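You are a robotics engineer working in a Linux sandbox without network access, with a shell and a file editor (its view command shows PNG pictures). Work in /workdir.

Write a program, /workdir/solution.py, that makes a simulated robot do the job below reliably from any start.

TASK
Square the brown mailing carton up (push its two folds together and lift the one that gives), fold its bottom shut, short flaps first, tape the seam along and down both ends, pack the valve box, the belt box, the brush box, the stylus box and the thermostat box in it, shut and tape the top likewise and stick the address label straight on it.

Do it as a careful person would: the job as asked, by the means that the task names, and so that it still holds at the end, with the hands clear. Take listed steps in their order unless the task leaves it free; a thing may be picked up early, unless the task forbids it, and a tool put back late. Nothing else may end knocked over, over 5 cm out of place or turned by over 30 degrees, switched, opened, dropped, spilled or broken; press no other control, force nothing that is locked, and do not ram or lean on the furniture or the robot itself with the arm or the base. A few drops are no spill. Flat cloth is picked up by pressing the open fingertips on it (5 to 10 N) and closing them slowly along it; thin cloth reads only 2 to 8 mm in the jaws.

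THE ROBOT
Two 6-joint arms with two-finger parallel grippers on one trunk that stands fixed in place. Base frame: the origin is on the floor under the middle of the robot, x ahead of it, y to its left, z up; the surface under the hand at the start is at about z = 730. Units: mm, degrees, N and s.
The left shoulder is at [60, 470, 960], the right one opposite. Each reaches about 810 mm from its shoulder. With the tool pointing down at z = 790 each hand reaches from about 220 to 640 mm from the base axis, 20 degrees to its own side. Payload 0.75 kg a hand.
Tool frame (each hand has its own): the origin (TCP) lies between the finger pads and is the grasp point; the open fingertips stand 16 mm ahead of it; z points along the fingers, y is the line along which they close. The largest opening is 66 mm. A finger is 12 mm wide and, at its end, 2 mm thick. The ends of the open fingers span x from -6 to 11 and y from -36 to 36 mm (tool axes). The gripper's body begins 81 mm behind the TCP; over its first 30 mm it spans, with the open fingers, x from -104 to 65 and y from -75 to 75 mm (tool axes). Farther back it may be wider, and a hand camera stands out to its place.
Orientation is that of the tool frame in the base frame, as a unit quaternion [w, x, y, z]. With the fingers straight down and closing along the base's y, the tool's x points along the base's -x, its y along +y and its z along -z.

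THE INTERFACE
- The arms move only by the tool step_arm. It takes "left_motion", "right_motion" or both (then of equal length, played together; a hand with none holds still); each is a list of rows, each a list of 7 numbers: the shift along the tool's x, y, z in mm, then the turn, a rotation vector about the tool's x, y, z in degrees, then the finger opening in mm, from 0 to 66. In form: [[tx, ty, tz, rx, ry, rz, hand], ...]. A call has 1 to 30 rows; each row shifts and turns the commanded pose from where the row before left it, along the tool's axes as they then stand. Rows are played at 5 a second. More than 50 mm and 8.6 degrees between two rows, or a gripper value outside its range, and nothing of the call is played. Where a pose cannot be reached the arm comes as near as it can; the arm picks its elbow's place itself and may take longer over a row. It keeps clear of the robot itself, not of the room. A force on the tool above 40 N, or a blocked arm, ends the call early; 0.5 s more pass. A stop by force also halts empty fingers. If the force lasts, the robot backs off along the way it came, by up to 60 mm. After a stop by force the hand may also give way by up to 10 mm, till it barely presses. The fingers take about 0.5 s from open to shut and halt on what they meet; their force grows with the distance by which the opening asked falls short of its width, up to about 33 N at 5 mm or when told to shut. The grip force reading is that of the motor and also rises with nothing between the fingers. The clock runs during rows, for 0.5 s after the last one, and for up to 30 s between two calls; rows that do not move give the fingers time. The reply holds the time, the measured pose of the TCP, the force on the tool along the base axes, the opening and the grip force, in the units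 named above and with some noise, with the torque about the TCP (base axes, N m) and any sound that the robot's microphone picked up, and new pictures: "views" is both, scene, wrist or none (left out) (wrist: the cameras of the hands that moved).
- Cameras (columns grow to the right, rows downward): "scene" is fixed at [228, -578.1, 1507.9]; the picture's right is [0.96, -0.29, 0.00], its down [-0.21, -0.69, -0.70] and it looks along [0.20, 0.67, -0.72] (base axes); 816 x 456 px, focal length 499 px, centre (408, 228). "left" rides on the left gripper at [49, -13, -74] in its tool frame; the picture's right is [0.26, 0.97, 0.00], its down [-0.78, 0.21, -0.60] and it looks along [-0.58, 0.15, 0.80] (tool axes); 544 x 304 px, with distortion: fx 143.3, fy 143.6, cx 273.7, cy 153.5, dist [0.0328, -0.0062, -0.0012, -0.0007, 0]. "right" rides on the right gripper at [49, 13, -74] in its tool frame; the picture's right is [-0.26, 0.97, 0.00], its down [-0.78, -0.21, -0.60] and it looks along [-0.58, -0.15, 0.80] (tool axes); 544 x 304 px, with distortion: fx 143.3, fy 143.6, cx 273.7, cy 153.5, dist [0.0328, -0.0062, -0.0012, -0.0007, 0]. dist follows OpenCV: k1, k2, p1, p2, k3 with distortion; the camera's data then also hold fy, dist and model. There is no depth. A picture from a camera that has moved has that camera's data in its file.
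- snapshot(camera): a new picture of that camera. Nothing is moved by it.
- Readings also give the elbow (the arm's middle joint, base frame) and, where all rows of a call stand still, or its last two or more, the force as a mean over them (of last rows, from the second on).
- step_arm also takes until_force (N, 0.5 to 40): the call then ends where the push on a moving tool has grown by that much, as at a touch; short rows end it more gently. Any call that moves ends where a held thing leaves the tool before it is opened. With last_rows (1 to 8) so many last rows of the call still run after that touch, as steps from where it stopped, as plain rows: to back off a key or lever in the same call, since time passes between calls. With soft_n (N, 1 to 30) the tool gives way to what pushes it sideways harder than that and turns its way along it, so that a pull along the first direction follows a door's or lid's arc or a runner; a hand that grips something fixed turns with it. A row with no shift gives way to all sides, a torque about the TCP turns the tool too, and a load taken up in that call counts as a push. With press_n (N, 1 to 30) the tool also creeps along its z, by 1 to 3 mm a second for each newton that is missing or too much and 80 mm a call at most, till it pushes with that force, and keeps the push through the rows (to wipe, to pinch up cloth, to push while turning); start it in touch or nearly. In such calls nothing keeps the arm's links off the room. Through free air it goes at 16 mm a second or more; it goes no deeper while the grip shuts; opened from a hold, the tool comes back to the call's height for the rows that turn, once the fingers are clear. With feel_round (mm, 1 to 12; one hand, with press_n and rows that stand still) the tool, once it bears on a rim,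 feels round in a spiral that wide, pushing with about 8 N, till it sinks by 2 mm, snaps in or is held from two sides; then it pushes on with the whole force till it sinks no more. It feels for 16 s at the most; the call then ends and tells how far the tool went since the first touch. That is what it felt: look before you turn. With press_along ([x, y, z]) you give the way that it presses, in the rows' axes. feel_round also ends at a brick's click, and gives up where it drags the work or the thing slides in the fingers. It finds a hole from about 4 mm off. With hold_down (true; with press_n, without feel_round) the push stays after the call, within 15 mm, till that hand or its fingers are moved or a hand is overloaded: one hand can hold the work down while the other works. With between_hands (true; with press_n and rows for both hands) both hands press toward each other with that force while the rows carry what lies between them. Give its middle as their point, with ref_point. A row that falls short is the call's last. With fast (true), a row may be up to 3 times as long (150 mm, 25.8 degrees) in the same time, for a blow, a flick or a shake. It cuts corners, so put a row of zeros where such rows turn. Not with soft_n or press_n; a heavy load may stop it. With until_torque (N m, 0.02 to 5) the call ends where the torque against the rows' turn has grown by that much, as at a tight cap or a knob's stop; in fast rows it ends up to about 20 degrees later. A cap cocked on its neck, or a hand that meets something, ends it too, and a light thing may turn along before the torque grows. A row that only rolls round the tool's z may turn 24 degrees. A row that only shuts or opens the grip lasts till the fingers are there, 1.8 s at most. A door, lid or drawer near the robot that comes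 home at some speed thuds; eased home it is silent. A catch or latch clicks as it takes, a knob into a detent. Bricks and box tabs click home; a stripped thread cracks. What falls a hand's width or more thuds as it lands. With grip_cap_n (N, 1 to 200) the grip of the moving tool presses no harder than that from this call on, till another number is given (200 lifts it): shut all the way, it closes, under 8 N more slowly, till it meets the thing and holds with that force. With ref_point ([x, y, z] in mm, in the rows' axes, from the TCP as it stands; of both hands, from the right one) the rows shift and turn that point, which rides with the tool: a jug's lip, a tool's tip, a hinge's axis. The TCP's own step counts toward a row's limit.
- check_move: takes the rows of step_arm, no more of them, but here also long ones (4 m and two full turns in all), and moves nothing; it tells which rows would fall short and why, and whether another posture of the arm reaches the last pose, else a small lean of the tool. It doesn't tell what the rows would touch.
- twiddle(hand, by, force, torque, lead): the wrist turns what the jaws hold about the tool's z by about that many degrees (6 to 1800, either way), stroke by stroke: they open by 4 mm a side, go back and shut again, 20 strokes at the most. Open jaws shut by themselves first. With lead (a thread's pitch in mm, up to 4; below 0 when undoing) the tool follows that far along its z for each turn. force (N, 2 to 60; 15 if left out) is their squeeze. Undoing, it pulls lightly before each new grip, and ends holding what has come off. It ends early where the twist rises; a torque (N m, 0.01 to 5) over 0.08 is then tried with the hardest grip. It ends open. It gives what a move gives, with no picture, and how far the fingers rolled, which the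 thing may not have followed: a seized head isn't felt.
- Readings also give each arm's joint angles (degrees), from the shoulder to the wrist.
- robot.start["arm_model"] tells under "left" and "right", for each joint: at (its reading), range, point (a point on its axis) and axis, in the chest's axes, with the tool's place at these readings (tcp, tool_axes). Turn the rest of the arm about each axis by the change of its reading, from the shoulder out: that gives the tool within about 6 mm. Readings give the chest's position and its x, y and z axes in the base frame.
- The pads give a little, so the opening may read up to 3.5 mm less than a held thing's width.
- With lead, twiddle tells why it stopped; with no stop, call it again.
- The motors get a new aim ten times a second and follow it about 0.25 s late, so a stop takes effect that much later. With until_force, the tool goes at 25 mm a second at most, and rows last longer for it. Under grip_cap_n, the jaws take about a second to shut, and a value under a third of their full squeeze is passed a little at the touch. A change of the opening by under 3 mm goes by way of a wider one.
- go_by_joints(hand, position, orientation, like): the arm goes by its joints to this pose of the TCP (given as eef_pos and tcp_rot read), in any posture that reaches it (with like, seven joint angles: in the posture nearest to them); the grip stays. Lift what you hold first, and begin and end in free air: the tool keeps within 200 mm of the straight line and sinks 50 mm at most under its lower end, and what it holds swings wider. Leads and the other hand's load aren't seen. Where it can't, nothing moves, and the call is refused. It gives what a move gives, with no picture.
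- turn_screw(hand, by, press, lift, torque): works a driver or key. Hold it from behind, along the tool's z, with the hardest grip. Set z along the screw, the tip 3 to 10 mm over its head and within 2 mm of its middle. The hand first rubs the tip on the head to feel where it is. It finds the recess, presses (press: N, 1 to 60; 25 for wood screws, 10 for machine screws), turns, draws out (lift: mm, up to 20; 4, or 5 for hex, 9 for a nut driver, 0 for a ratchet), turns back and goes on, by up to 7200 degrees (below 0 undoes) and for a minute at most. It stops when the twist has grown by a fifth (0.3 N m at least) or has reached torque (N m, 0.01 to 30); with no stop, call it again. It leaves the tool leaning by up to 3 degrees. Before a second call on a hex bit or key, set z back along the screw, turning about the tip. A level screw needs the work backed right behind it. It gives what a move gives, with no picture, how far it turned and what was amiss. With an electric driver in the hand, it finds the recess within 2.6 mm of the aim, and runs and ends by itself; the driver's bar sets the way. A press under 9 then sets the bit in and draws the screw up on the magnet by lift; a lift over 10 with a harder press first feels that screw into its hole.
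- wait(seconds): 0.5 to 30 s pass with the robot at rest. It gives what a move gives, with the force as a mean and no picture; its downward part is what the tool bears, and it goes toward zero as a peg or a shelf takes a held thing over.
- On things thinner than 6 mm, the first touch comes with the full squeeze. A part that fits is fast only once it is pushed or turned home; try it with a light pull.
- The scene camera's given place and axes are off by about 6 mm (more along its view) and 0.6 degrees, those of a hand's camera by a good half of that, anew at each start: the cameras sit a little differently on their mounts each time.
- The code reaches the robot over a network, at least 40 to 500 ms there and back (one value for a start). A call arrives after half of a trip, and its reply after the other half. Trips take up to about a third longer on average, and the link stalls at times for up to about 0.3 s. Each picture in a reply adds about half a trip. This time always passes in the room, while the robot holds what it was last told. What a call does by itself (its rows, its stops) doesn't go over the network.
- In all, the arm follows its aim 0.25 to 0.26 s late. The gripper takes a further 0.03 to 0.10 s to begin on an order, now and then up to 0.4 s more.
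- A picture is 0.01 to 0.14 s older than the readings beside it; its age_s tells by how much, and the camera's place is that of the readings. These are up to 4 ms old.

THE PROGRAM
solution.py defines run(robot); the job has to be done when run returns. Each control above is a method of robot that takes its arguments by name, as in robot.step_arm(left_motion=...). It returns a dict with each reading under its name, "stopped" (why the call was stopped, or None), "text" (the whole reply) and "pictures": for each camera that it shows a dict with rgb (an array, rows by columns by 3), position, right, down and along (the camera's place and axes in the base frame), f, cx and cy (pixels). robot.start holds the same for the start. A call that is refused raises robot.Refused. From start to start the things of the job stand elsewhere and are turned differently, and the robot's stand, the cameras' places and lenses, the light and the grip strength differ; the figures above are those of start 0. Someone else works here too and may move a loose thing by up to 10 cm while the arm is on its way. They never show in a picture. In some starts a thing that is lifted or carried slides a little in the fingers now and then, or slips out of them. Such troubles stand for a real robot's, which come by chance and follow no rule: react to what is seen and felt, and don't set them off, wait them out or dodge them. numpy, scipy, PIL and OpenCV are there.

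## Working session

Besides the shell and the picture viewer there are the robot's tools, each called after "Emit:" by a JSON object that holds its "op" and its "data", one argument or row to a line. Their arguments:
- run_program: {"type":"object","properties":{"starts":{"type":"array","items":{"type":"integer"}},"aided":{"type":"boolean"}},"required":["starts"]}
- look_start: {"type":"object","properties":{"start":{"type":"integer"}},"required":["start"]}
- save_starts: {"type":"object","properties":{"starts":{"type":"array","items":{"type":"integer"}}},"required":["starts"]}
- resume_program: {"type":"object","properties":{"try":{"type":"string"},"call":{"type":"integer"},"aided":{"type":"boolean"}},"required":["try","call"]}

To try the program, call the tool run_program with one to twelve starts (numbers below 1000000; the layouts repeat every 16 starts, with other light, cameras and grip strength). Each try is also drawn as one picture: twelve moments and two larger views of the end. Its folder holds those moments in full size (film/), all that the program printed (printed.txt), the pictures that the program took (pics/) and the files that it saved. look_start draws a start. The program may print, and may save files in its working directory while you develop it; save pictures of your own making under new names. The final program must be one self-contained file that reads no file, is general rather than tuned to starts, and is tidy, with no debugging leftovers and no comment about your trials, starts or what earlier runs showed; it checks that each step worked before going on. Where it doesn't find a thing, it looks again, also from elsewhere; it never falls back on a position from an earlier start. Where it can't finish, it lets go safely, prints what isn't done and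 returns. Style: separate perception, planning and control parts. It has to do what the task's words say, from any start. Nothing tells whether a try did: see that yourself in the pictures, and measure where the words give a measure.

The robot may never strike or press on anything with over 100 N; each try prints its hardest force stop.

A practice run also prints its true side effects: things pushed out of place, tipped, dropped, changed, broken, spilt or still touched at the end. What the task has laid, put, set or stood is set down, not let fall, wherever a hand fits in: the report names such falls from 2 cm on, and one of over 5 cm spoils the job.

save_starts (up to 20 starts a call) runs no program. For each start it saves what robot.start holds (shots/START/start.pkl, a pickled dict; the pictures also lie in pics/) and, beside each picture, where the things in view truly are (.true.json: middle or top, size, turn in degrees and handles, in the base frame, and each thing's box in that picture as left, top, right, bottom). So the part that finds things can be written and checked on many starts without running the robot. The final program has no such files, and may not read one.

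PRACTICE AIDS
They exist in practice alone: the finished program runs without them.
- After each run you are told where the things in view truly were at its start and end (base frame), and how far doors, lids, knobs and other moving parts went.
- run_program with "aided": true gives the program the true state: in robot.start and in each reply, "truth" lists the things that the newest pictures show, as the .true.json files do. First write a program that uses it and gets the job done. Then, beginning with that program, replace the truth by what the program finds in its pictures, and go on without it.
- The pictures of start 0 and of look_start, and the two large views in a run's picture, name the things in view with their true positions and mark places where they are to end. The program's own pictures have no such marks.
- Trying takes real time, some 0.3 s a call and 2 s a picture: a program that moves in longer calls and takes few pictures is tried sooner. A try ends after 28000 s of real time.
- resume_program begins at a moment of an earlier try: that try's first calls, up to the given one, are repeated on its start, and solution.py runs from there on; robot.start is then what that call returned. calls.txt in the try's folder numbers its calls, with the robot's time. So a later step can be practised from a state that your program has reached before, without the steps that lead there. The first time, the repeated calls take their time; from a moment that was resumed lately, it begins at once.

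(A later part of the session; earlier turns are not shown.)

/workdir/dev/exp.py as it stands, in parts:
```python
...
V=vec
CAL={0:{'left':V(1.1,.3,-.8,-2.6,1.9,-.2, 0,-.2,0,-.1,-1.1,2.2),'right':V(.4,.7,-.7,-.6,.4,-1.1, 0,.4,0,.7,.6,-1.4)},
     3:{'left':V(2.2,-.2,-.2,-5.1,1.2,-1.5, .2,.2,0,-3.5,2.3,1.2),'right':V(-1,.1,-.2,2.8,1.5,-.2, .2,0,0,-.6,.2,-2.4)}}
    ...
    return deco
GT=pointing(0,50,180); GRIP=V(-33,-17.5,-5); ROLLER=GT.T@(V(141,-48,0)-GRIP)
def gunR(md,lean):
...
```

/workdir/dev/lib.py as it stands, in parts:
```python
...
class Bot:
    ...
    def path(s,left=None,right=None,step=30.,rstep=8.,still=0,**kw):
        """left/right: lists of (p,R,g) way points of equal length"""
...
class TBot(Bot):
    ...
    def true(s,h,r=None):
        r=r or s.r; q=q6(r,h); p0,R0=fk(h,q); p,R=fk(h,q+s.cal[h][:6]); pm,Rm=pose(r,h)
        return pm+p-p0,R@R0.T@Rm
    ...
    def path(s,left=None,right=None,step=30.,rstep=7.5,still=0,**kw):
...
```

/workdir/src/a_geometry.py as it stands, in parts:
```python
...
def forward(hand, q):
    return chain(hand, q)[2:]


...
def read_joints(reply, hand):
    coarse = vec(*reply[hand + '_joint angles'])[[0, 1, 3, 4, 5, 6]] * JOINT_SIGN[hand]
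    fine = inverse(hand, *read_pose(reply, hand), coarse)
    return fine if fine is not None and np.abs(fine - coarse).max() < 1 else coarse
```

View /workdir/viz/m.png

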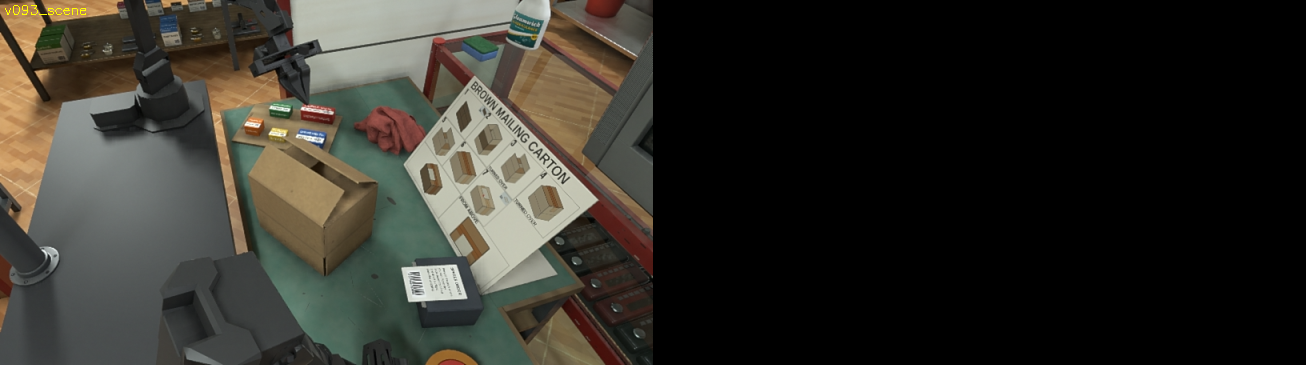

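```bash
cd /workdir; sed -i 's/GT=pointing(0,50,180); GRIP=V(-33,-17.5,-5)/GT=pointing(0,58,180); GRIP=V(-36,-17.5,-3)/' dev/exp.py; python3 solution.py
```

```text
r 7 q [12. -2. 97. 40. 92. 81.] min|q5| 74.0 maxstep 5.0 minq3 80.0
r 39 q [ 14. -17. 129. -92.  14. -65.] min|q5| 14.0 maxstep 4.0 minq3 97.0
r 8 q [ 14.   8. 144. -92.  14. -65.] min|q5| 14.0 maxstep 3.0 minq3 129.0
r 6 q [  14.   22.  143. -134.   20.  -20.] min|q5| 14.0 maxstep 10.0 minq3 143.0
r 1 q [  14.   22.  143. -134.   20.  -20.] min|q5| 20.0 maxstep 0.0 minq3 143.0
r 3 q [  14.   17.  144. -124.   17.  -31.] min|q5| 17.0 maxstep 4.0 minq3 143.0
r 5 q [ 14.   1. 143. -64.  16. -93.] min|q5| 14.0 maxstep 14.0 minq3 143.0
r 7 q [ 14. -14. 123. -64.  16. -93.] min|q5| 16.0 maxstep 3.0 minq3 123.0
[array([ 19.7,  -2.6,  99. ,  30.9,  29.9, -25. ]), array([  19.7,   -2.6,   99. , -149.1,  -29.9,  155. ])]
r 22 q [ 20.  -3.  99.  31.  30. -25.] min|q5| 16.0 maxstep 4.0 minq3 99.0
r 1 q [ 20.  -3.  99.  31.  30. -25.] min|q5| 30.0 maxstep 0.0 minq3 99.0
l 3 q [ -51.   11.   91.  -17.   52. -144.] min|q5| 46.0 maxstep 2.0 minq3 91.0
l 8 q [ -51.   16.   99.  -21.   40. -139.] min|q5| 40.0 maxstep 2.0 minq3 91.0
r 4 q [ 22.   3. 115.  83.  21. -66.] min|q5| 21.0 maxstep 17.0 minq3 99.0
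r 5 q [ 26.   3. 115.  84.  18. -65.] min|q5| 18.0 maxstep 1.0 minq3 115.0
r 6 q [ 26.  -0. 111.  61.  20. -41.] min|q5| 18.0 maxstep 4.0 minq3 111.0
r 11 q [ 59.   5.  93. -46.  37.  51.] min|q5| 18.0 maxstep 23.0 minq3 93.0
r 8 q [ 66.  11.  86. -49.  44.  56.] min|q5| 37.0 maxstep 1.0 minq3 86.0
```

```bash
cd /workdir && ls && cat solution.py && cat dev/exp.py
```

```text
crop.py
dev
last.sh
mont.py
pics
runs
shots
solution.py
src
start0
viz
import sys; sys.path.insert(0,'/workdir/dev')
from exp import *
@experiment(cal=0,state=('026','long'))
def run(b):
    C=V(368,-3,915.5); yaw=-59; G=rz(yaw); md=yaw+180
    b.move(right=b.aim('right').moved(V(0,-200,30)))
    pickgun(b,V(439,-430,759),-14)
    def gun(u,z,lean,f=NO_FORCE,v=0): return Way(C+G@V(u,v,z),gunR(md,lean)@GT,None,f,ROLLER)
    def hold(u,z,f=0,g=66): return Way(C+G@V(u,0,z),G@pointing(-20,60,180),g,-f*Z,FINGERTIP)
    b.swing(right=b.arms['right'].q+V(0,-15,-20,0,0,0))
    w=gun(230,40,-10); print(postures('right',w.tcp,w.R))
    b.swing(right=inverse('right',w.tcp,w.R)); b.move(right=w); b.show('right'); b.pic('scene')
    b.move(left=hold(-55,75)); b.move(left=hold(-55,4,12),speed=10); b.show('left'); b.angles()
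    b.move(right=gun(150,-45,-25)); b.settle('right'); b.show('right'); b.pic('scene'); b.pic('right'); b.ck('gun')
    U=G[:,0]
    b.move(right=gun(125.5,-45,-25,-4*U),speed=6); b.show('right'); b.angles(); b.pic('scene'); b.pic('right')
    b.move(right=gun(125.5,-2,-25,-4*U),speed=8); b.show('right'); b.angles(); b.pic('scene')
    b.move(right=[gun(122,8,-20,-2*U-3*Z),gun(112,12,-10,-6*Z),gun(60,12,5,-8*Z)],speed=8); b.show('right'); b.angles(); b.pic('scene'); b.pic('right')
    b.move(right=gun(0,12,5,-8*Z),speed=8); b.show('right'); b.angles(); b.pic('scene'); b.ck('half')
"""Development harness: loads the parts in src/ and adds logging, checkpoints and truth printing."""
import glob, pickle, copy, os, traceback
for _f in sorted(glob.glob('/workdir/src/*.py')): exec(compile(open(_f).read(),_f,'exec'))
np.set_printoptions(precision=1, suppress=True, linewidth=200)
V=vec
CAL={0:{'left':V(1.1,.3,-.8,-2.6,1.9,-.2, 0,-.2,0,-.1,-1.1,2.2),'right':V(.4,.7,-.7,-.6,.4,-1.1, 0,.4,0,.7,.6,-1.4)},
     3:{'left':V(2.2,-.2,-.2,-5.1,1.2,-1.5, .2,.2,0,-3.5,2.3,1.2),'right':V(-1,.1,-.2,2.8,1.5,-.2, .2,0,0,-.6,.2,-2.4)}}
class Tap:
    """Counts and logs the calls."""
    def __init__(s,robot,n=0): s.robot=robot; s.n=n; s.start=robot.start; s.Refused=robot.Refused; s.log=[dict(robot.start,n=n)]; s.truth={}; s.see(robot.start)
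    def see(s,r):
        s.now=r.get('truth',[])
        for t in s.now: s.truth[t['name']]=t
    def __getattr__(s,k):
        f=getattr(s.robot,k)
        def g(**kw):
            r=f(**kw); s.n+=1; s.log.append(dict(r,n=s.n,call=k,kw=kw)); s.see(r); return r
        return g
class Dev(Body):
    def __init__(s,robot,cal=None,state=None):
        Body.__init__(s,Tap(robot))
        if state:
            d=pickle.load(open(glob.glob(f'/workdir/runs/{state[0]}*/ck_{state[1]}.pkl')[0],'rb'))
            s.arms,s.robot.n,s.reply,s.mem=d['arms'],d['n'],d['reply'],d['mem']
        else:
            s.mem={}
            for h in SIDE:
                if cal is not None: s.arms[h].offset,s.arms[h].mount=CAL[cal][h][:6],CAL[cal][h][6:]
                s.anchor(h)
    def ck(s,name):
        pickle.dump(dict(arms=s.arms,n=s.robot.n,reply={k:v for k,v in s.reply.items() if k!='pictures'},mem=s.mem),open(f'ck_{name}.pkl','wb')); print('checkpoint',name,'call',s.robot.n)
    def pic(s,c,name=''):
        r=s.robot.snapshot(camera=c); cv2.imwrite(f'v{s.robot.n:03d}_{c}{name}.png',r['pictures'][c]['rgb'][...,::-1]); return r
    def show(s,*hands,tag=''):
        o=[]
        for h in hands:
            a=s.aim(h); w=s.where(h,a.at); o+=[h[0],'p',w.p,'dp',w.p-a.p,'dR',rotvec(w.R@a.R.T).round(),'F',s.force(h).round(),'w',s.width(h)]
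        print(s.robot.n,tag,*o)
    def thing(s,name):
        for k,t in s.robot.truth.items():
            if k.endswith(name): return t
    def angles(s):
        d={t['name'][21:].replace(' flap','').replace(' bottom','B').replace(' top','T').replace(' wall','W'):round(t['now'],1) for t in s.robot.now if 'now' in t}
        c=[t for t in s.robot.now if t['name'].endswith('carton')]
        print('    ',' '.join(f'{k}={d[k]:g}' for k in sorted(d,key=lambda k:k[::-1])),*[f"C={t['centre']} yaw {t['yaw']} tilt {t.get('tilt')}" for t in c])
def experiment(cal=None,state=None):
    def deco(f):
        def run(robot):
            b=Dev(robot,cal,state)
            try: f(b)
            except Trouble as e: print('TROUBLE',e); print(''.join(traceback.format_tb(e.__traceback__)[1:2])); b.pic('scene')
            finally: pickle.dump(b.robot.log,open('log.pkl','wb'))
        return run
    return deco
class Dry(Dev):
    """Kinematics only: prints the joint angles after each move."""
    def __init__(s,state):
        d=pickle.load(open(glob.glob(f'/workdir/runs/{state[0]}*/ck_{state[1]}.pkl')[0],'rb')); s.arms,s.mem,s.reply=d['arms'],d['mem'],d['reply']; s.robot=s; s.n=0
    def play(s,steps,still=0,**o):
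        for h,st in steps.items():
            a=s.arms[h]; Q=np.array([a.q]+[q for q,_ in st]); a.q,a.aim=st[-1]
            print(h[0],len(st),'q',a.q.round(),'min|q5|',np.abs(Q[:,4]).min().round(),'maxstep',np.abs(np.diff(Q,axis=0)).max().round(),'minq3',Q[:,2].min().round())
    def joints(s,h): return s.arms[h].q
    def wait(s,**k): pass
    def pic(s,*a): pass
    def ck(s,*a): pass
    def show(s,*a,**k): pass
    def angles(s): pass
_experiment=experiment
def experiment(cal=None,state=None):
    def deco(f):
        if f.__module__=='__main__': f(Dry(state))
        return _experiment(cal,state)(f)
    return deco
GT=pointing(0,58,180); GRIP=V(-36,-17.5,-3); ROLLER=GT.T@(V(141,-48,0)-GRIP)
def gunR(md,lean):
    m=heading(md); c,s=cos_sin(lean); a=-Z*c-m*s; bb=-m*c+Z*s
    return np.c_[a,bb,cross(a,bb)]
def pickgun(b,centre,yaw):
    G=rz(yaw); R=G@GT; p=centre+G@GRIP; pre=Way(p+Z*60,R,45); near=V(0,0,0,-140,30,0)
    q=inverse('right',pre.p,R,near); b.swing(right=q+V(0,-25,-15,0,0,0),grip=45); b.swing(right=q); b.settle('right'); b.move(right=Way(p,R),speed=12); b.show('right')
    b.move(right=Way(p,R,0),still=2); b.arms['right'].load=(.45,GT.T@(V(25,0,0)-GRIP))
    b.move(right=Way(p+Z*20,R),speed=8); b.move(right=Way(p+Z*90,R),speed=15); b.show('right')
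```

```bash
cd /workdir && cat src/a_geometry.py src/b_control.py
```

```text
import numpy as np
import cv2
from scipy.optimize import least_squares
from scipy.spatial.transform import Rotation


# ======================================================================================
# Geometry and kinematics (mm, degrees, N; base frame unless told otherwise)
# ======================================================================================

def vec(*a):
    return np.array(a, float)


X, Y, Z = np.eye(3)


def unit(v):
    return np.asarray(v, float) / np.linalg.norm(v)


def cos_sin(angle):
    return np.cos(np.radians(angle)), np.sin(np.radians(angle))


def heading(angle):
    return vec(*cos_sin(angle), 0)


def bearing(v):
    return np.degrees(np.arctan2(v[1], v[0]))


def wrap(angle, period=360.0):
    return (angle + period / 2) % period - period / 2


def rx(angle):
    c, s = cos_sin(angle)
    return np.array([[1, 0, 0], [0, c, -s], [0, s, c]])


def ry(angle):
    c, s = cos_sin(angle)
    return np.array([[c, 0, s], [0, 1, 0], [-s, 0, c]])


def rz(angle):
    c, s = cos_sin(angle)
    return np.array([[c, -s, 0], [s, c, 0], [0, 0, 1]])


def rot(rotvec):
    return cv2.Rodrigues(np.radians(np.asarray(rotvec, float)))[0]


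def rotvec(R):
    return Rotation.from_matrix(R).as_rotvec(degrees=True)


def cross(a, b):
    return vec(a[1] * b[2] - a[2] * b[1], a[2] * b[0] - a[0] * b[2], a[0] * b[1] - a[1] * b[0])


def pointing(yaw, pitch, roll=0.0):
    """Tool axes with the fingers toward `yaw`, `pitch` below level; at roll 0 they close sideways."""
    return rz(yaw) @ ry(90 + pitch) @ rz(roll)


SIDE = {'left': 1, 'right': -1}
JOINT_LOW = vec(-175, -104, 2, -175, -105, -175)
JOINT_HIGH = vec(175, 70, 178, 175, 126, 175)
JOINT_SIGN = {'left': vec(-1, 1, 1, -1, 1, -1), 'right': np.ones(6)}
UPPER_ARM, FOREARM, WRIST_TO_TCP = vec(60, 0, 300), 300.0, 200.0


def shoulder(hand):
    return vec(60, 470 * SIDE[hand], 960)


def chain(hand, q):
    """Points and directions of the six joint axes, and the tool pose."""
    R1 = rz(q[0])
    R2 = R1 @ ry(q[1])
    R3 = R2 @ ry(q[2])
    R4 = R3 @ rz(q[3])
    R6 = R4 @ ry(q[4]) @ rz(q[5])
    base = shoulder(hand)
    elbow = base + R2 @ UPPER_ARM
    wrist = elbow + FOREARM * R3[:, 2]
    points = np.array([base, base, elbow, wrist, wrist, wrist])
    axes = np.array([Z, R1[:, 1], R1[:, 1], R3[:, 2], R4[:, 1], R6[:, 2]])
    return points, axes, wrist + WRIST_TO_TCP * R6[:, 2], R6


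def forward(hand, q):
    return chain(hand, q)[2:]


def postures(hand, p, R):
    """All joint vectors (elbow up) that put the tool at this pose."""
    w = p - WRIST_TO_TCP * R[:, 2] - shoulder(hand)
    upper, d = np.linalg.norm(UPPER_ARM), np.linalg.norm(w)
    if not 60 < d < upper + FOREARM - 1:
        return []
    crook = np.degrees(np.arctan2(UPPER_ARM[0], UPPER_ARM[2]))
    q1 = bearing(w)
    q2 = np.degrees(np.arctan2(np.hypot(w[0], w[1]), w[2])
                    - np.arccos((upper ** 2 + d ** 2 - FOREARM ** 2) / (2 * upper * d))) - crook
    q3 = 180 + crook - np.degrees(np.arccos((upper ** 2 + FOREARM ** 2 - d ** 2) / (2 * upper * FOREARM)))
    M = (rz(q1) @ ry(q2 + q3)).T @ R
    found = []
    for s in (1, -1):
        q = vec(q1, q2, q3, bearing(s * M[:2, 2]), s * np.degrees(np.arccos(np.clip(M[2, 2], -1, 1))),
                bearing((-s * M[2, 0], s * M[2, 1])))
        if (q >= JOINT_LOW).all() and (q <= JOINT_HIGH).all():
            found.append(q)
    return found


def inverse(hand, p, R, near=vec(0, 0, 90, 0, 60, 0)):
    return min(postures(hand, p, R), key=lambda q: np.abs(q - near)[3:].sum(), default=None)


def read_pose(reply, hand):
    w, x, y, z = reply[hand + '_tcp_rot']
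    return vec(*reply[hand + '_eef_pos']), Rotation.from_quat([x, y, z, w]).as_matrix()


def read_joints(reply, hand):
    coarse = vec(*reply[hand + '_joint angles'])[[0, 1, 3, 4, 5, 6]] * JOINT_SIGN[hand]
    fine = inverse(hand, *read_pose(reply, hand), coarse)
    return fine if fine is not None and np.abs(fine - coarse).max() < 1 else coarse
# ======================================================================================
# Control: true poses and wanted forces are turned into rows for the soft, sagging arms
# ======================================================================================

STIFFNESS = np.radians(vec(43, 265, 227, 10, 37, 10.4))     # N m per degree of each joint
FRICTION = vec(0.22, 0.57, 0.45, 0.17, 0.11, 0.33)          # degrees by which a joint stops short
UNCARRIED = (0.7, 0.8, 0.1)                                 # kg that sag at elbow, wrist and hand
FINGERTIP = vec(0, 0, 16)
NO_FORCE = np.zeros(3)


class Trouble(Exception):
    """A step did not come off."""


class Way:
    """A way point: the tool's point `at` goes to `p` and pushes there with the force `push`."""

    def __init__(self, p, R, grip=None, push=NO_FORCE, at=np.zeros(3)):
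        self.R, self.grip, self.push, self.at = R, grip, np.asarray(push, float), at
        self.p = np.asarray(p, float)

    def point(self, at):
        return self.p + self.R @ (at - self.at)

    def toward(self, goal, share):
        start = self.point(goal.at)
        return Way(start + share * (goal.p - start), self.R @ rot(share * rotvec(self.R.T @ goal.R)),
                   goal.grip, self.push + share * (goal.push - self.push), goal.at)

    def moved(self, shift=NO_FORCE, grip=None, push=NO_FORCE):
        return Way(self.p + shift, self.R, grip, push, self.at)

    @property
    def tcp(self):
        return self.p - self.R @ self.at


class Arm:
    """One arm's calibration, what it was last told, and the model of its sag and friction."""

    def __init__(self, hand):
        self.hand = hand
        self.offset = np.zeros(6)       # true joint angles less the read ones
        self.mount = np.zeros(6)        # turn and shift of the hand camera on its mount
        self.bias = np.zeros(6)         # what the sag model was seen to miss
        self.drag = np.zeros(6)         # the way in which each joint last slid
        self.load = (0.0, np.zeros(3))  # mass and centre of what the hand carries
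        self.grip = 66.0
        self.q = self.aim = self.command = None

    def lead(self, q, way, drag):
        """By how much the motors must be told to go beyond q to get there and push as wanted."""
        points, axes, tcp, R = chain(self.hand, q)
        loads = [(points[2], 9.81 * UNCARRIED[0] * Z, 2), (points[3], 9.81 * UNCARRIED[1] * Z, 3),
                 (tcp - 100 * R[:, 2], 9.81 * UNCARRIED[2] * Z, 6),
                 (tcp + R @ self.load[1], 9.81 * self.load[0] * Z, 6), (tcp + R @ way.at, way.push, 6)]
        torque = np.zeros(6)
        for place, force, joints in loads:
            torque[:joints] += (np.cross(place - points, force) * axes).sum(1)[:joints] / 1000
        return torque / STIFFNESS + drag * FRICTION + self.bias

    def rows(self, steps):
        """Rows for a list of (joint angles, way point), each with the state that it leaves."""
        q, drag, command, grip, out = self.q, self.drag, self.command, self.grip, []
        for q_next, way in steps:
            drag = np.clip(drag + (q_next - q) / 0.25, -1, 1)
            q, grip = q_next, grip if way.grip is None else float(way.grip)
            p, R = forward(self.hand, q - self.offset + self.lead(q, way, drag))
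            shift, turn = command[1].T @ (p - command[0]), rotvec(command[1].T @ R)
            shift *= min(1, 49.5 / max(np.linalg.norm(shift), 1e-9))
            turn *= min(1, 8.5 / max(np.linalg.norm(turn), 1e-9))
            command = (command[0] + command[1] @ shift, command[1] @ rot(turn))
            out.append(([float(v) for v in (*shift, *turn, grip)], (q, way, drag, command, grip)))
        return out

    def solve(self, ways):
        q, steps = self.q, []
        for way in ways:
            q_next = inverse(self.hand, way.tcp, way.R, q)
            if q_next is None or np.abs(q_next - q).max() > 45:
                raise Trouble(f'the {self.hand} hand cannot reach {way.p.round()}')
            q = q_next
            steps.append((q, way))
        return steps


class Body:
    """Both arms and the link to the robot."""

    def __init__(self, robot):
        self.robot, self.reply = robot, robot.start
        self.arms = {hand: Arm(hand) for hand in SIDE}

    def joints(self, hand):
        return read_joints(self.reply, hand) + self.arms[hand].offset

    def where(self, hand, at=np.zeros(3)):
        """The measured true pose, as a way point of the tool's point `at`."""
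        p, R = forward(hand, self.joints(hand))
        return Way(p + R @ at, R, at=at)

    def aim(self, hand):
        return self.arms[hand].aim

    def width(self, hand):
        return self.reply[hand + '_grip_width']

    def force(self, hand):
        return vec(*self.reply.get(hand + '_mean force', self.reply[hand + '_force']))

    def anchor(self, hand, q=None):
        """Gives the arm an absolute command, so that the rows after it start from a known one."""
        arm = self.arms[hand]
        now = self.joints(hand)
        q = now if q is None else q
        arm.q, arm.aim = q, Way(*forward(hand, q))
        arm.drag, arm.bias = np.clip((q - now) / 0.25, -1, 1), np.zeros(6)
        told = q - arm.offset + arm.lead(q, arm.aim, arm.drag)
        arm.command = p, R = forward(hand, told)
        x, y, z, w = Rotation.from_matrix(R).as_quat()
        like = np.insert(told * JOINT_SIGN[hand], 2, 0.0)
        self.reply = self.robot.go_by_joints(hand=hand, position=p.tolist(), orientation=[w, x, y, z],
                                             like=like.tolist())

    def play(self, steps, still=0, **options):
        """Plays (joint angles, way point) steps of one or both arms together."""
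        count = max(len(s) for s in steps.values()) + still
        rows = {hand: self.arms[hand].rows(s + s[-1:] * (count - len(s))) for hand, s in steps.items()}
        for first in range(0, count, 30):
            part = {hand: r[first:first + 30] for hand, r in rows.items()}
            self.reply = self.robot.step_arm(**{hand + '_motion': [row for row, _ in r] for hand, r in part.items()},
                                             **options)
            for hand, r in part.items():
                arm = self.arms[hand]
                arm.q, arm.aim, arm.drag, arm.command, arm.grip = r[-1][1]
            if self.reply['stopped']:
                for hand in part:
                    arm = self.arms[hand]
                    arm.q, arm.aim, arm.command = self.joints(hand), self.where(hand), read_pose(self.reply, hand)
                raise Trouble(self.reply['stopped'])

    def move(self, speed=30.0, turn=6.0, still=0, **paths):
        """Straight moves through way points, given by hand; the two hands keep in step."""
        paths = {hand: [w] if isinstance(w, Way) else w for hand, w in paths.items()}
        last = {hand: self.arms[hand].aim for hand in paths}
        fine = {hand: [] for hand in paths}
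        for goals in zip(*paths.values()):
            pairs = [(last[hand], goal) for hand, goal in zip(paths, goals)]
            count = max(int(np.ceil(max(np.linalg.norm(b.p - a.point(b.at)) / speed,
                                        np.linalg.norm(b.tcp - a.tcp) / 40,
                                        np.linalg.norm(rotvec(a.R.T @ b.R)) / turn,
                                        np.linalg.norm(b.push - a.push) / 4, 1e-3))) for a, b in pairs)
            for hand, (a, b) in zip(paths, pairs):
                fine[hand] += [a.toward(b, (i + 1) / count) for i in range(count)]
                last[hand] = b
        self.play({hand: self.arms[hand].solve(ways) for hand, ways in fine.items()}, still)

    def swing(self, grip=None, **goals):
        """Moves in free air, straight in the joints, to joint angles given by hand."""
        count = 1
        while True:
            steps = {}
            for hand, goal in goals.items():
                start = self.arms[hand].q
                path = [start + (goal - start) * i / count for i in range(count + 1)]
                steps[hand] = [(q, Way(*forward(hand, q), grip)) for q in path]
            excess = max(max(np.linalg.norm(b.p - a.p) / 42, np.linalg.norm(rotvec(a.R.T @ b.R)) / 7.5,
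                             np.abs(qb - qa).max() / 12)
                         for s in steps.values() for (qa, a), (qb, b) in zip(s, s[1:]))
            if excess <= 1:
                return self.play({hand: s[1:] for hand, s in steps.items()})
            count = max(count + 1, int(count * excess))

    def settle(self, *hands, within=1.5, tries=2):
        """In free air: takes out what the arms are seen to lie off their aims."""
        for _ in range(tries):
            off = [hand for hand in hands
                   if np.linalg.norm(self.where(hand, self.aim(hand).at).p - self.aim(hand).p) > within]
            if not off:
                return
            for hand in off:
                arm = self.arms[hand]
                miss = arm.q - self.joints(hand)
                miss[np.abs(miss) < 0.07] = 0
                arm.bias = np.clip(arm.bias + miss, -4, 4)
                arm.drag = np.where(miss * arm.drag < 0, 0.8 * np.sign(miss), arm.drag)
            self.play({hand: [(self.arms[hand].q, self.aim(hand))] for hand in off})
```

Emit:
{"op": "resume_program", "data": {
  "try": "026_start0",
  "call": 85,
  "aided": true
}}

```text
start 0: the program ran to its end; ended at 272 s after 8 calls; force stops 1, the hardest at 40 N; side effects: none; picture: runs/028_start0/film.png
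truly, at the start (base frame, mm): brown mailing carton middle [394.0, 5.0, 732.0], turned -94.0 degrees; valve box middle [498.0, 416.0, 758.0], turned -32.0 degrees; brown mailing carton inside top [350.0, 8.0, 813.0], turned -94.0 degrees; belt box middle [445.0, 312.0, 751.0], turned -32.0 degrees; brush box middle [391.0, 477.0, 753.0], turned -32.0 degrees; stylus box middle [358.0, 361.0, 750.0], turned -32.0 degrees; thermostat box middle [294.0, 418.0, 755.0], turned -32.0 degrees; address label middle [545.0, -254.0, 805.0], turned -104.0 degrees; brown mailing carton left bottom flap middle [309.0, 41.0, 738.0], turned to 0.0 degrees (shut 90.0, open 0.0); brown mailing carton front bottom flap middle [303.0, 11.0, 732.0], turned to 0.0 degrees (shut 90.0, open 0.0); brown mailing carton left wall middle [396.0, 35.0, 738.0], turned to 2.0 degrees (shut 90.0, open 0.0); brown mailing carton back bottom flap middle [292.0, -149.0, 741.0], turned to 0.0 degrees (shut 90.0, open 0.0); brown mailing carton back wall middle [383.0, -155.0, 741.0], turned to 178.0 degrees (shut 90.0, open 0.0); brown mailing carton right bottom flap middle [294.0, -179.0, 735.0], turned to -0.0 degrees (shut 90.0, open 0.0); brown mailing carton left top flap middle [483.0, 29.0, 738.0], turned to 0.0 degrees (shut 90.0, open 0.0); order board middle [397.0, 401.0, 734.0], turned -122.0 degrees
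truly, at the end (base frame, mm): brown mailing carton middle [296.0, -42.0, 861.0], turned -59.0 degrees; valve box middle [498.0, 416.0, 758.0], turned -32.0 degrees; belt box middle [445.0, 312.0, 751.0], turned -32.0 degrees; brush box middle [391.0, 477.0, 753.0], turned -32.0 degrees; stylus box middle [358.0, 361.0, 750.0], turned -32.0 degrees; thermostat box middle [294.0, 418.0, 755.0], turned -32.0 degrees; address label middle [545.0, -254.0, 805.0], turned -104.0 degrees; red tape gun middle [463.0, -428.0, 759.0], turned -15.0 degrees; brown mailing carton back bottom flap middle [412.0, 20.0, 936.0], turned to 53.4 degrees (shut 90.0, open 0.0); brown mailing carton left bottom flap middle [330.0, 58.0, 907.0], turned to 91.7 degrees (shut 90.0, open 0.0); brown mailing carton front bottom flap middle [324.0, -25.0, 936.0], turned to 53.4 degrees (shut 90.0, open 0.0); brown mailing carton back wall middle [439.0, 37.0, 861.0], turned to 92.3 degrees (shut 90.0, open 0.0); brown mailing carton right bottom flap middle [406.0, -63.0, 906.0], turned to 93.0 degrees (shut 90.0, open 0.0); label feeder middle [570.0, -261.0, 767.0], turned -104.0 degrees; brown mailing carton right wall middle [426.0, -98.0, 861.0], turned to 87.7 degrees (shut 90.0, open 0.0); brown mailing carton front top flap middle [298.0, -42.0, 770.0], turned to 1.9 degrees (shut 90.0, open 0.0)
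truly, parts that move: brown mailing carton left bottom flap turns from 90 (shut) to 0 (open) degrees: 0 at the start, 0 to 91.7 on the way, 91.7 at the end; brown mailing carton front bottom flap turns from 90 (shut) to 0 (open) degrees: 0 at the start, 0 to 53.4 on the way, 53.4 at the end; brown mailing carton left wall turns from 90 (shut) to 0 (open) degrees: 2 at the start, 2 to 2 on the way, 2 at the end; brown mailing carton back bottom flap turns from 90 (shut) to 0 (open) degrees: 0 at the start, 0 to 53.4 on the way, 53.4 at the end; brown mailing carton back wall turns from 90 (shut) to 0 (open) degrees: 178 at the start, 92.3 to 178 on the way, 92.3 at the end; brown mailing carton right bottom flap turns from 90 (shut) to 0 (open) degrees: -0 at the start, -0 to 93 on the way, 93 at the end; brown mailing carton left top flap turns from 90 (shut) to 0 (open) degrees: 0 at the start, 0 to 0 on the way, 0 at the end; brown mailing carton right wall turns from 90 (shut) to 0 (open) degrees: 87.7 at the start, 87.7 to 87.7 on the way, 87.7 at the end
TROUBLE stopped in row 6 (right hand): the force on the tool passed its limit at 40 N (the readings are from after the stop); the commanded pose is now the measured one
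  File "solution.py", line 7, in run
    pickgun(b,V(439,-430,759),-14)
    ~~~~~~~^^^^^^^^^^^^^^^^^^^^^^^
```

```bash
cd /workdir && cat runs/028_start0/calls.txt | tail -12; ls runs/028_start0 runs/028_start0/pics | head -50; cat last.sh crop.py mont.py
```

```text
82 230.8 s step_arm
83 232.9 s step_arm
84 233.1 s snapshot
85 253.6 s wait
86 255.7 s step_arm
87 262.4 s step_arm
88 264.9 s step_arm
89 267.1 s step_arm
90 268.3 s step_arm
91 269.3 s step_arm
92 271.4 s step_arm
93 271.6 s snapshot
runs/028_start0:
calls.txt
film
film.png
log.pkl
pics
printed.txt
solution.py
v093_scene.png

runs/028_start0/pics:
129_scene.json
129_scene.png
#!/bin/bash
# last.sh cols scale [glob]: montage of the newest run's own pictures
rm -f /workdir/viz/m.png; d=$(ls -d /workdir/runs/* | tail -1); python3 /workdir/mont.py $1 $2 $d/${3:-v*.png} 2>/dev/null; echo $d
import sys,glob,cv2,numpy as np,os
# crop.py x0 y0 x1 y1 scale cols [glob] [run]
x0,y0,x1,y1=map(int,sys.argv[1:5]); s=float(sys.argv[5]); cols=int(sys.argv[6]); pat=sys.argv[7] if len(sys.argv)>7 else 'v*scene.png'
d='/workdir/runs/'+sys.argv[8] if len(sys.argv)>8 else sorted(glob.glob('/workdir/runs/*'))[-1]
if os.path.exists('/workdir/viz/m.png'): os.remove('/workdir/viz/m.png')
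F=sorted(glob.glob(d+'/'+pat)); ims=[]
for f in F:
    i=cv2.resize(cv2.imread(f)[y0:y1,x0:x1],None,fx=s,fy=s,interpolation=cv2.INTER_CUBIC); cv2.putText(i,os.path.basename(f)[:-4],(2,12),0,.4,(0,255,255),1); ims.append(i)
while len(ims)%cols: ims.append(ims[0]*0)
cv2.imwrite('/workdir/viz/m.png',np.vstack([np.hstack(ims[i:i+cols]) for i in range(0,len(ims),cols)])); print(d)
import sys, cv2, numpy as np
def montage(files, out, cols=2, scale=1.0):
    ims=[cv2.imread(f) for f in files]
    ims=[cv2.resize(i,None,fx=scale,fy=scale,interpolation=cv2.INTER_CUBIC if scale>1 else cv2.INTER_AREA) for i in ims]
    h=max(i.shape[0] for i in ims); w=max(i.shape[1] for i in ims)
    rows=-(-len(ims)//cols)
    M=np.zeros((rows*h,cols*w,3),np.uint8)
    for k,i in enumerate(ims):
        M[k//cols*h:k//cols*h+i.shape[0],k%cols*w:k%cols*w+i.shape[1]]=i
        cv2.putText(M,files[k].split('/')[-1][:-4],(k%cols*w+4,k//cols*h+14),0,0.45,(0,255,255),1)
    cv2.imwrite(out,M)
if __name__=='__main__':
    montage(sys.argv[3:],'/workdir/viz/m.png',int(sys.argv[1]),float(sys.argv[2]))
```

View /workdir/runs/028_start0/film.png

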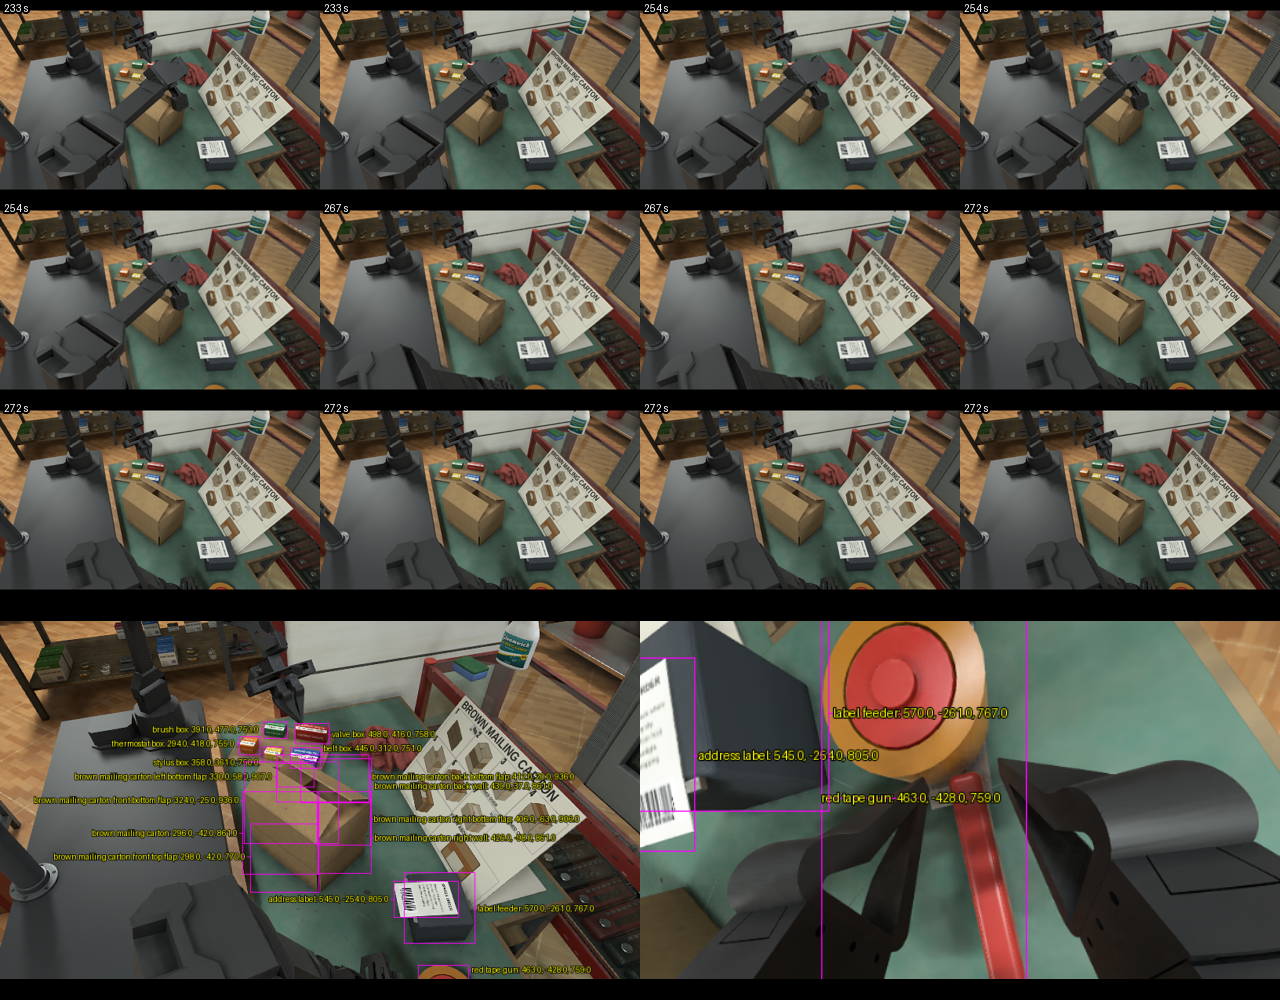

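```bash
cd /workdir && cat > dev/lg.py <<'E'
import sys,glob,pickle
sys.path.insert(0,'/workdir/dev')
from exp import *
d=sorted(glob.glob('/workdir/runs/*'))[-1] if len(sys.argv)<3 else glob.glob('/workdir/runs/'+sys.argv[2]+'*')[0]
L=pickle.load(open(d+'/log.pkl','rb')); h=sys.argv[1]
for r in L:
    if h+'_eef_pos' in r:
        q=read_joints(r,h)+CAL[0][h][:6]; p,R=forward(h,q)
        print(r['n'],r.get('call'),len(r.get('kw',{}).get(h+'_motion',[])),'p',p,'z',R[:,2].round(2)*100,'q',q.round(),'F',V(*r[h+'_force']),'w',r[h+'_grip_width'],(r.get('stopped') or '')[:40])
E
python3 dev/lg.py right; python3 - <<'E'
import json,glob
for f in sorted(glob.glob('/workdir/shots/0/pics/*.true.json'))+sorted(glob.glob('/workdir/shots/*/pics/*.true.json')):
    d=json.load(open(f))
    L=d if isinstance(d,list) else d.get('things',d)
    for t in L:
        if 'gun' in t['name']: print(f,t)
E
```

```text
0 None 0 p [ 355.6  -76.3 1057.4] z [-21.  61. -76.] q [ 39.  15.  80.  39.  74. 101.] F [ 1.1  1.2 -1.6] w 0.0 
86 step_arm 7 p [ 354.9 -275.6 1084.2] z [-22.  60. -77.] q [12. -2. 97. 39. 91. 81.] F [8.1 1.9 1.6] w 0.0 
87 step_arm 30 p [ 487.4 -465.4 1075.8] z [ 82. -29. -50.] q [ 13. -14. 122. -62.  33. -30.] F [4.9 1.8 0.4] w 45.5 
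88 step_arm 9 p [ 486.7 -417.5 1085.4] z [ 94.  -3. -35.] q [ 14. -18. 129. -92.  14. -64.] F [5.9 1.6 1.2] w 45.5 
89 step_arm 8 p [ 398.1 -436.4  816.2] z [ 52. -13. -85.] q [ 14.   8. 144. -93.  14. -63.] F [1.3 0.9 1.3] w 45.5 
90 step_arm 1 p [ 399.3 -441.4  814.5] z [ 51. -13. -85.] q [ 13.   8. 144. -91.  14. -66.] F [-2.7  0.1  2.1] w 45.5 
91 step_arm 1 p [ 401.1 -438.3  817.6] z [ 52. -13. -84.] q [ 14.   8. 144. -92.  14. -64.] F [ 0.1 -1.3 -0.7] w 45.5 
92 step_arm 6 p [ 424.4 -434.8  786.9] z [ 60. -13. -79.] q [  14.   18.  142. -132.   21.  -21.] F [ 3.9  0.  -4. ] w 45.5 stopped in row 6 (right hand): the force
```

```bash
cd /workdir && sed -i 's/GRIP=V(-36,-17.5,-3)/GRIP=V(-46,-17.5,-3)/' dev/exp.py && python3 solution.py && grep -l "gun" runs/*/solution.py | head -20; ls start0/pics viz
```

```text
r 7 q [12. -2. 97. 40. 92. 81.] min|q5| 74.0 maxstep 5.0 minq3 80.0
r 39 q [ 15. -18. 130. -93.  15. -62.] min|q5| 15.0 maxstep 4.0 minq3 97.0
r 8 q [ 15.   7. 145. -93.  15. -62.] min|q5| 15.0 maxstep 3.0 minq3 130.0
r 6 q [  15.   21.  145. -135.   21.  -18.] min|q5| 15.0 maxstep 10.0 minq3 145.0
r 1 q [  15.   21.  145. -135.   21.  -18.] min|q5| 21.0 maxstep 0.0 minq3 145.0
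r 3 q [  15.   16.  146. -125.   18.  -29.] min|q5| 18.0 maxstep 4.0 minq3 145.0
r 5 q [ 15.   0. 144. -66.  16. -90.] min|q5| 15.0 maxstep 14.0 minq3 144.0
r 7 q [ 15. -15. 124. -66.  16. -90.] min|q5| 16.0 maxstep 3.0 minq3 124.0
[array([ 19.4,  -2.7,  97.2,  29.7,  31.7, -23.7]), array([  19.4,   -2.7,   97.2, -150.3,  -31.7,  156.3])]
r 22 q [ 19.  -3.  97.  30.  32. -24.] min|q5| 16.0 maxstep 4.0 minq3 97.0
r 1 q [ 19.  -3.  97.  30.  32. -24.] min|q5| 32.0 maxstep 0.0 minq3 97.0
l 3 q [ -51.   11.   91.  -17.   52. -144.] min|q5| 46.0 maxstep 2.0 minq3 91.0
l 8 q [ -51.   16.   99.  -21.   40. -139.] min|q5| 40.0 maxstep 2.0 minq3 91.0
r 4 q [ 21.   3. 114.  78.  22. -61.] min|q5| 22.0 maxstep 16.0 minq3 97.0
r 5 q [ 25.   2. 114.  79.  18. -60.] min|q5| 18.0 maxstep 1.0 minq3 114.0
r 6 q [ 25.  -1. 109.  58.  22. -37.] min|q5| 18.0 maxstep 4.0 minq3 109.0
r 11 q [ 59.   4.  92. -44.  38.  49.] min|q5| 20.0 maxstep 21.0 minq3 92.0
r 8 q [ 66.  10.  84. -48.  45.  54.] min|q5| 38.0 maxstep 1.0 minq3 84.0
runs/006_start0/solution.py
runs/007_start0/solution.py
runs/008_start0/solution.py
runs/009_start0/solution.py
runs/010_start0/solution.py
runs/012_start0/solution.py
runs/027_start0/solution.py
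runs/028_start0/solution.py
start0/pics:
000_left.json
000_left.png
000_right.json
000_right.png
000_scene.json
000_scene.png

viz:
005_start0.png
005_start3.png
g.png
gun.png
m.png
poster.png
scenes0.png
scenes1.png
```

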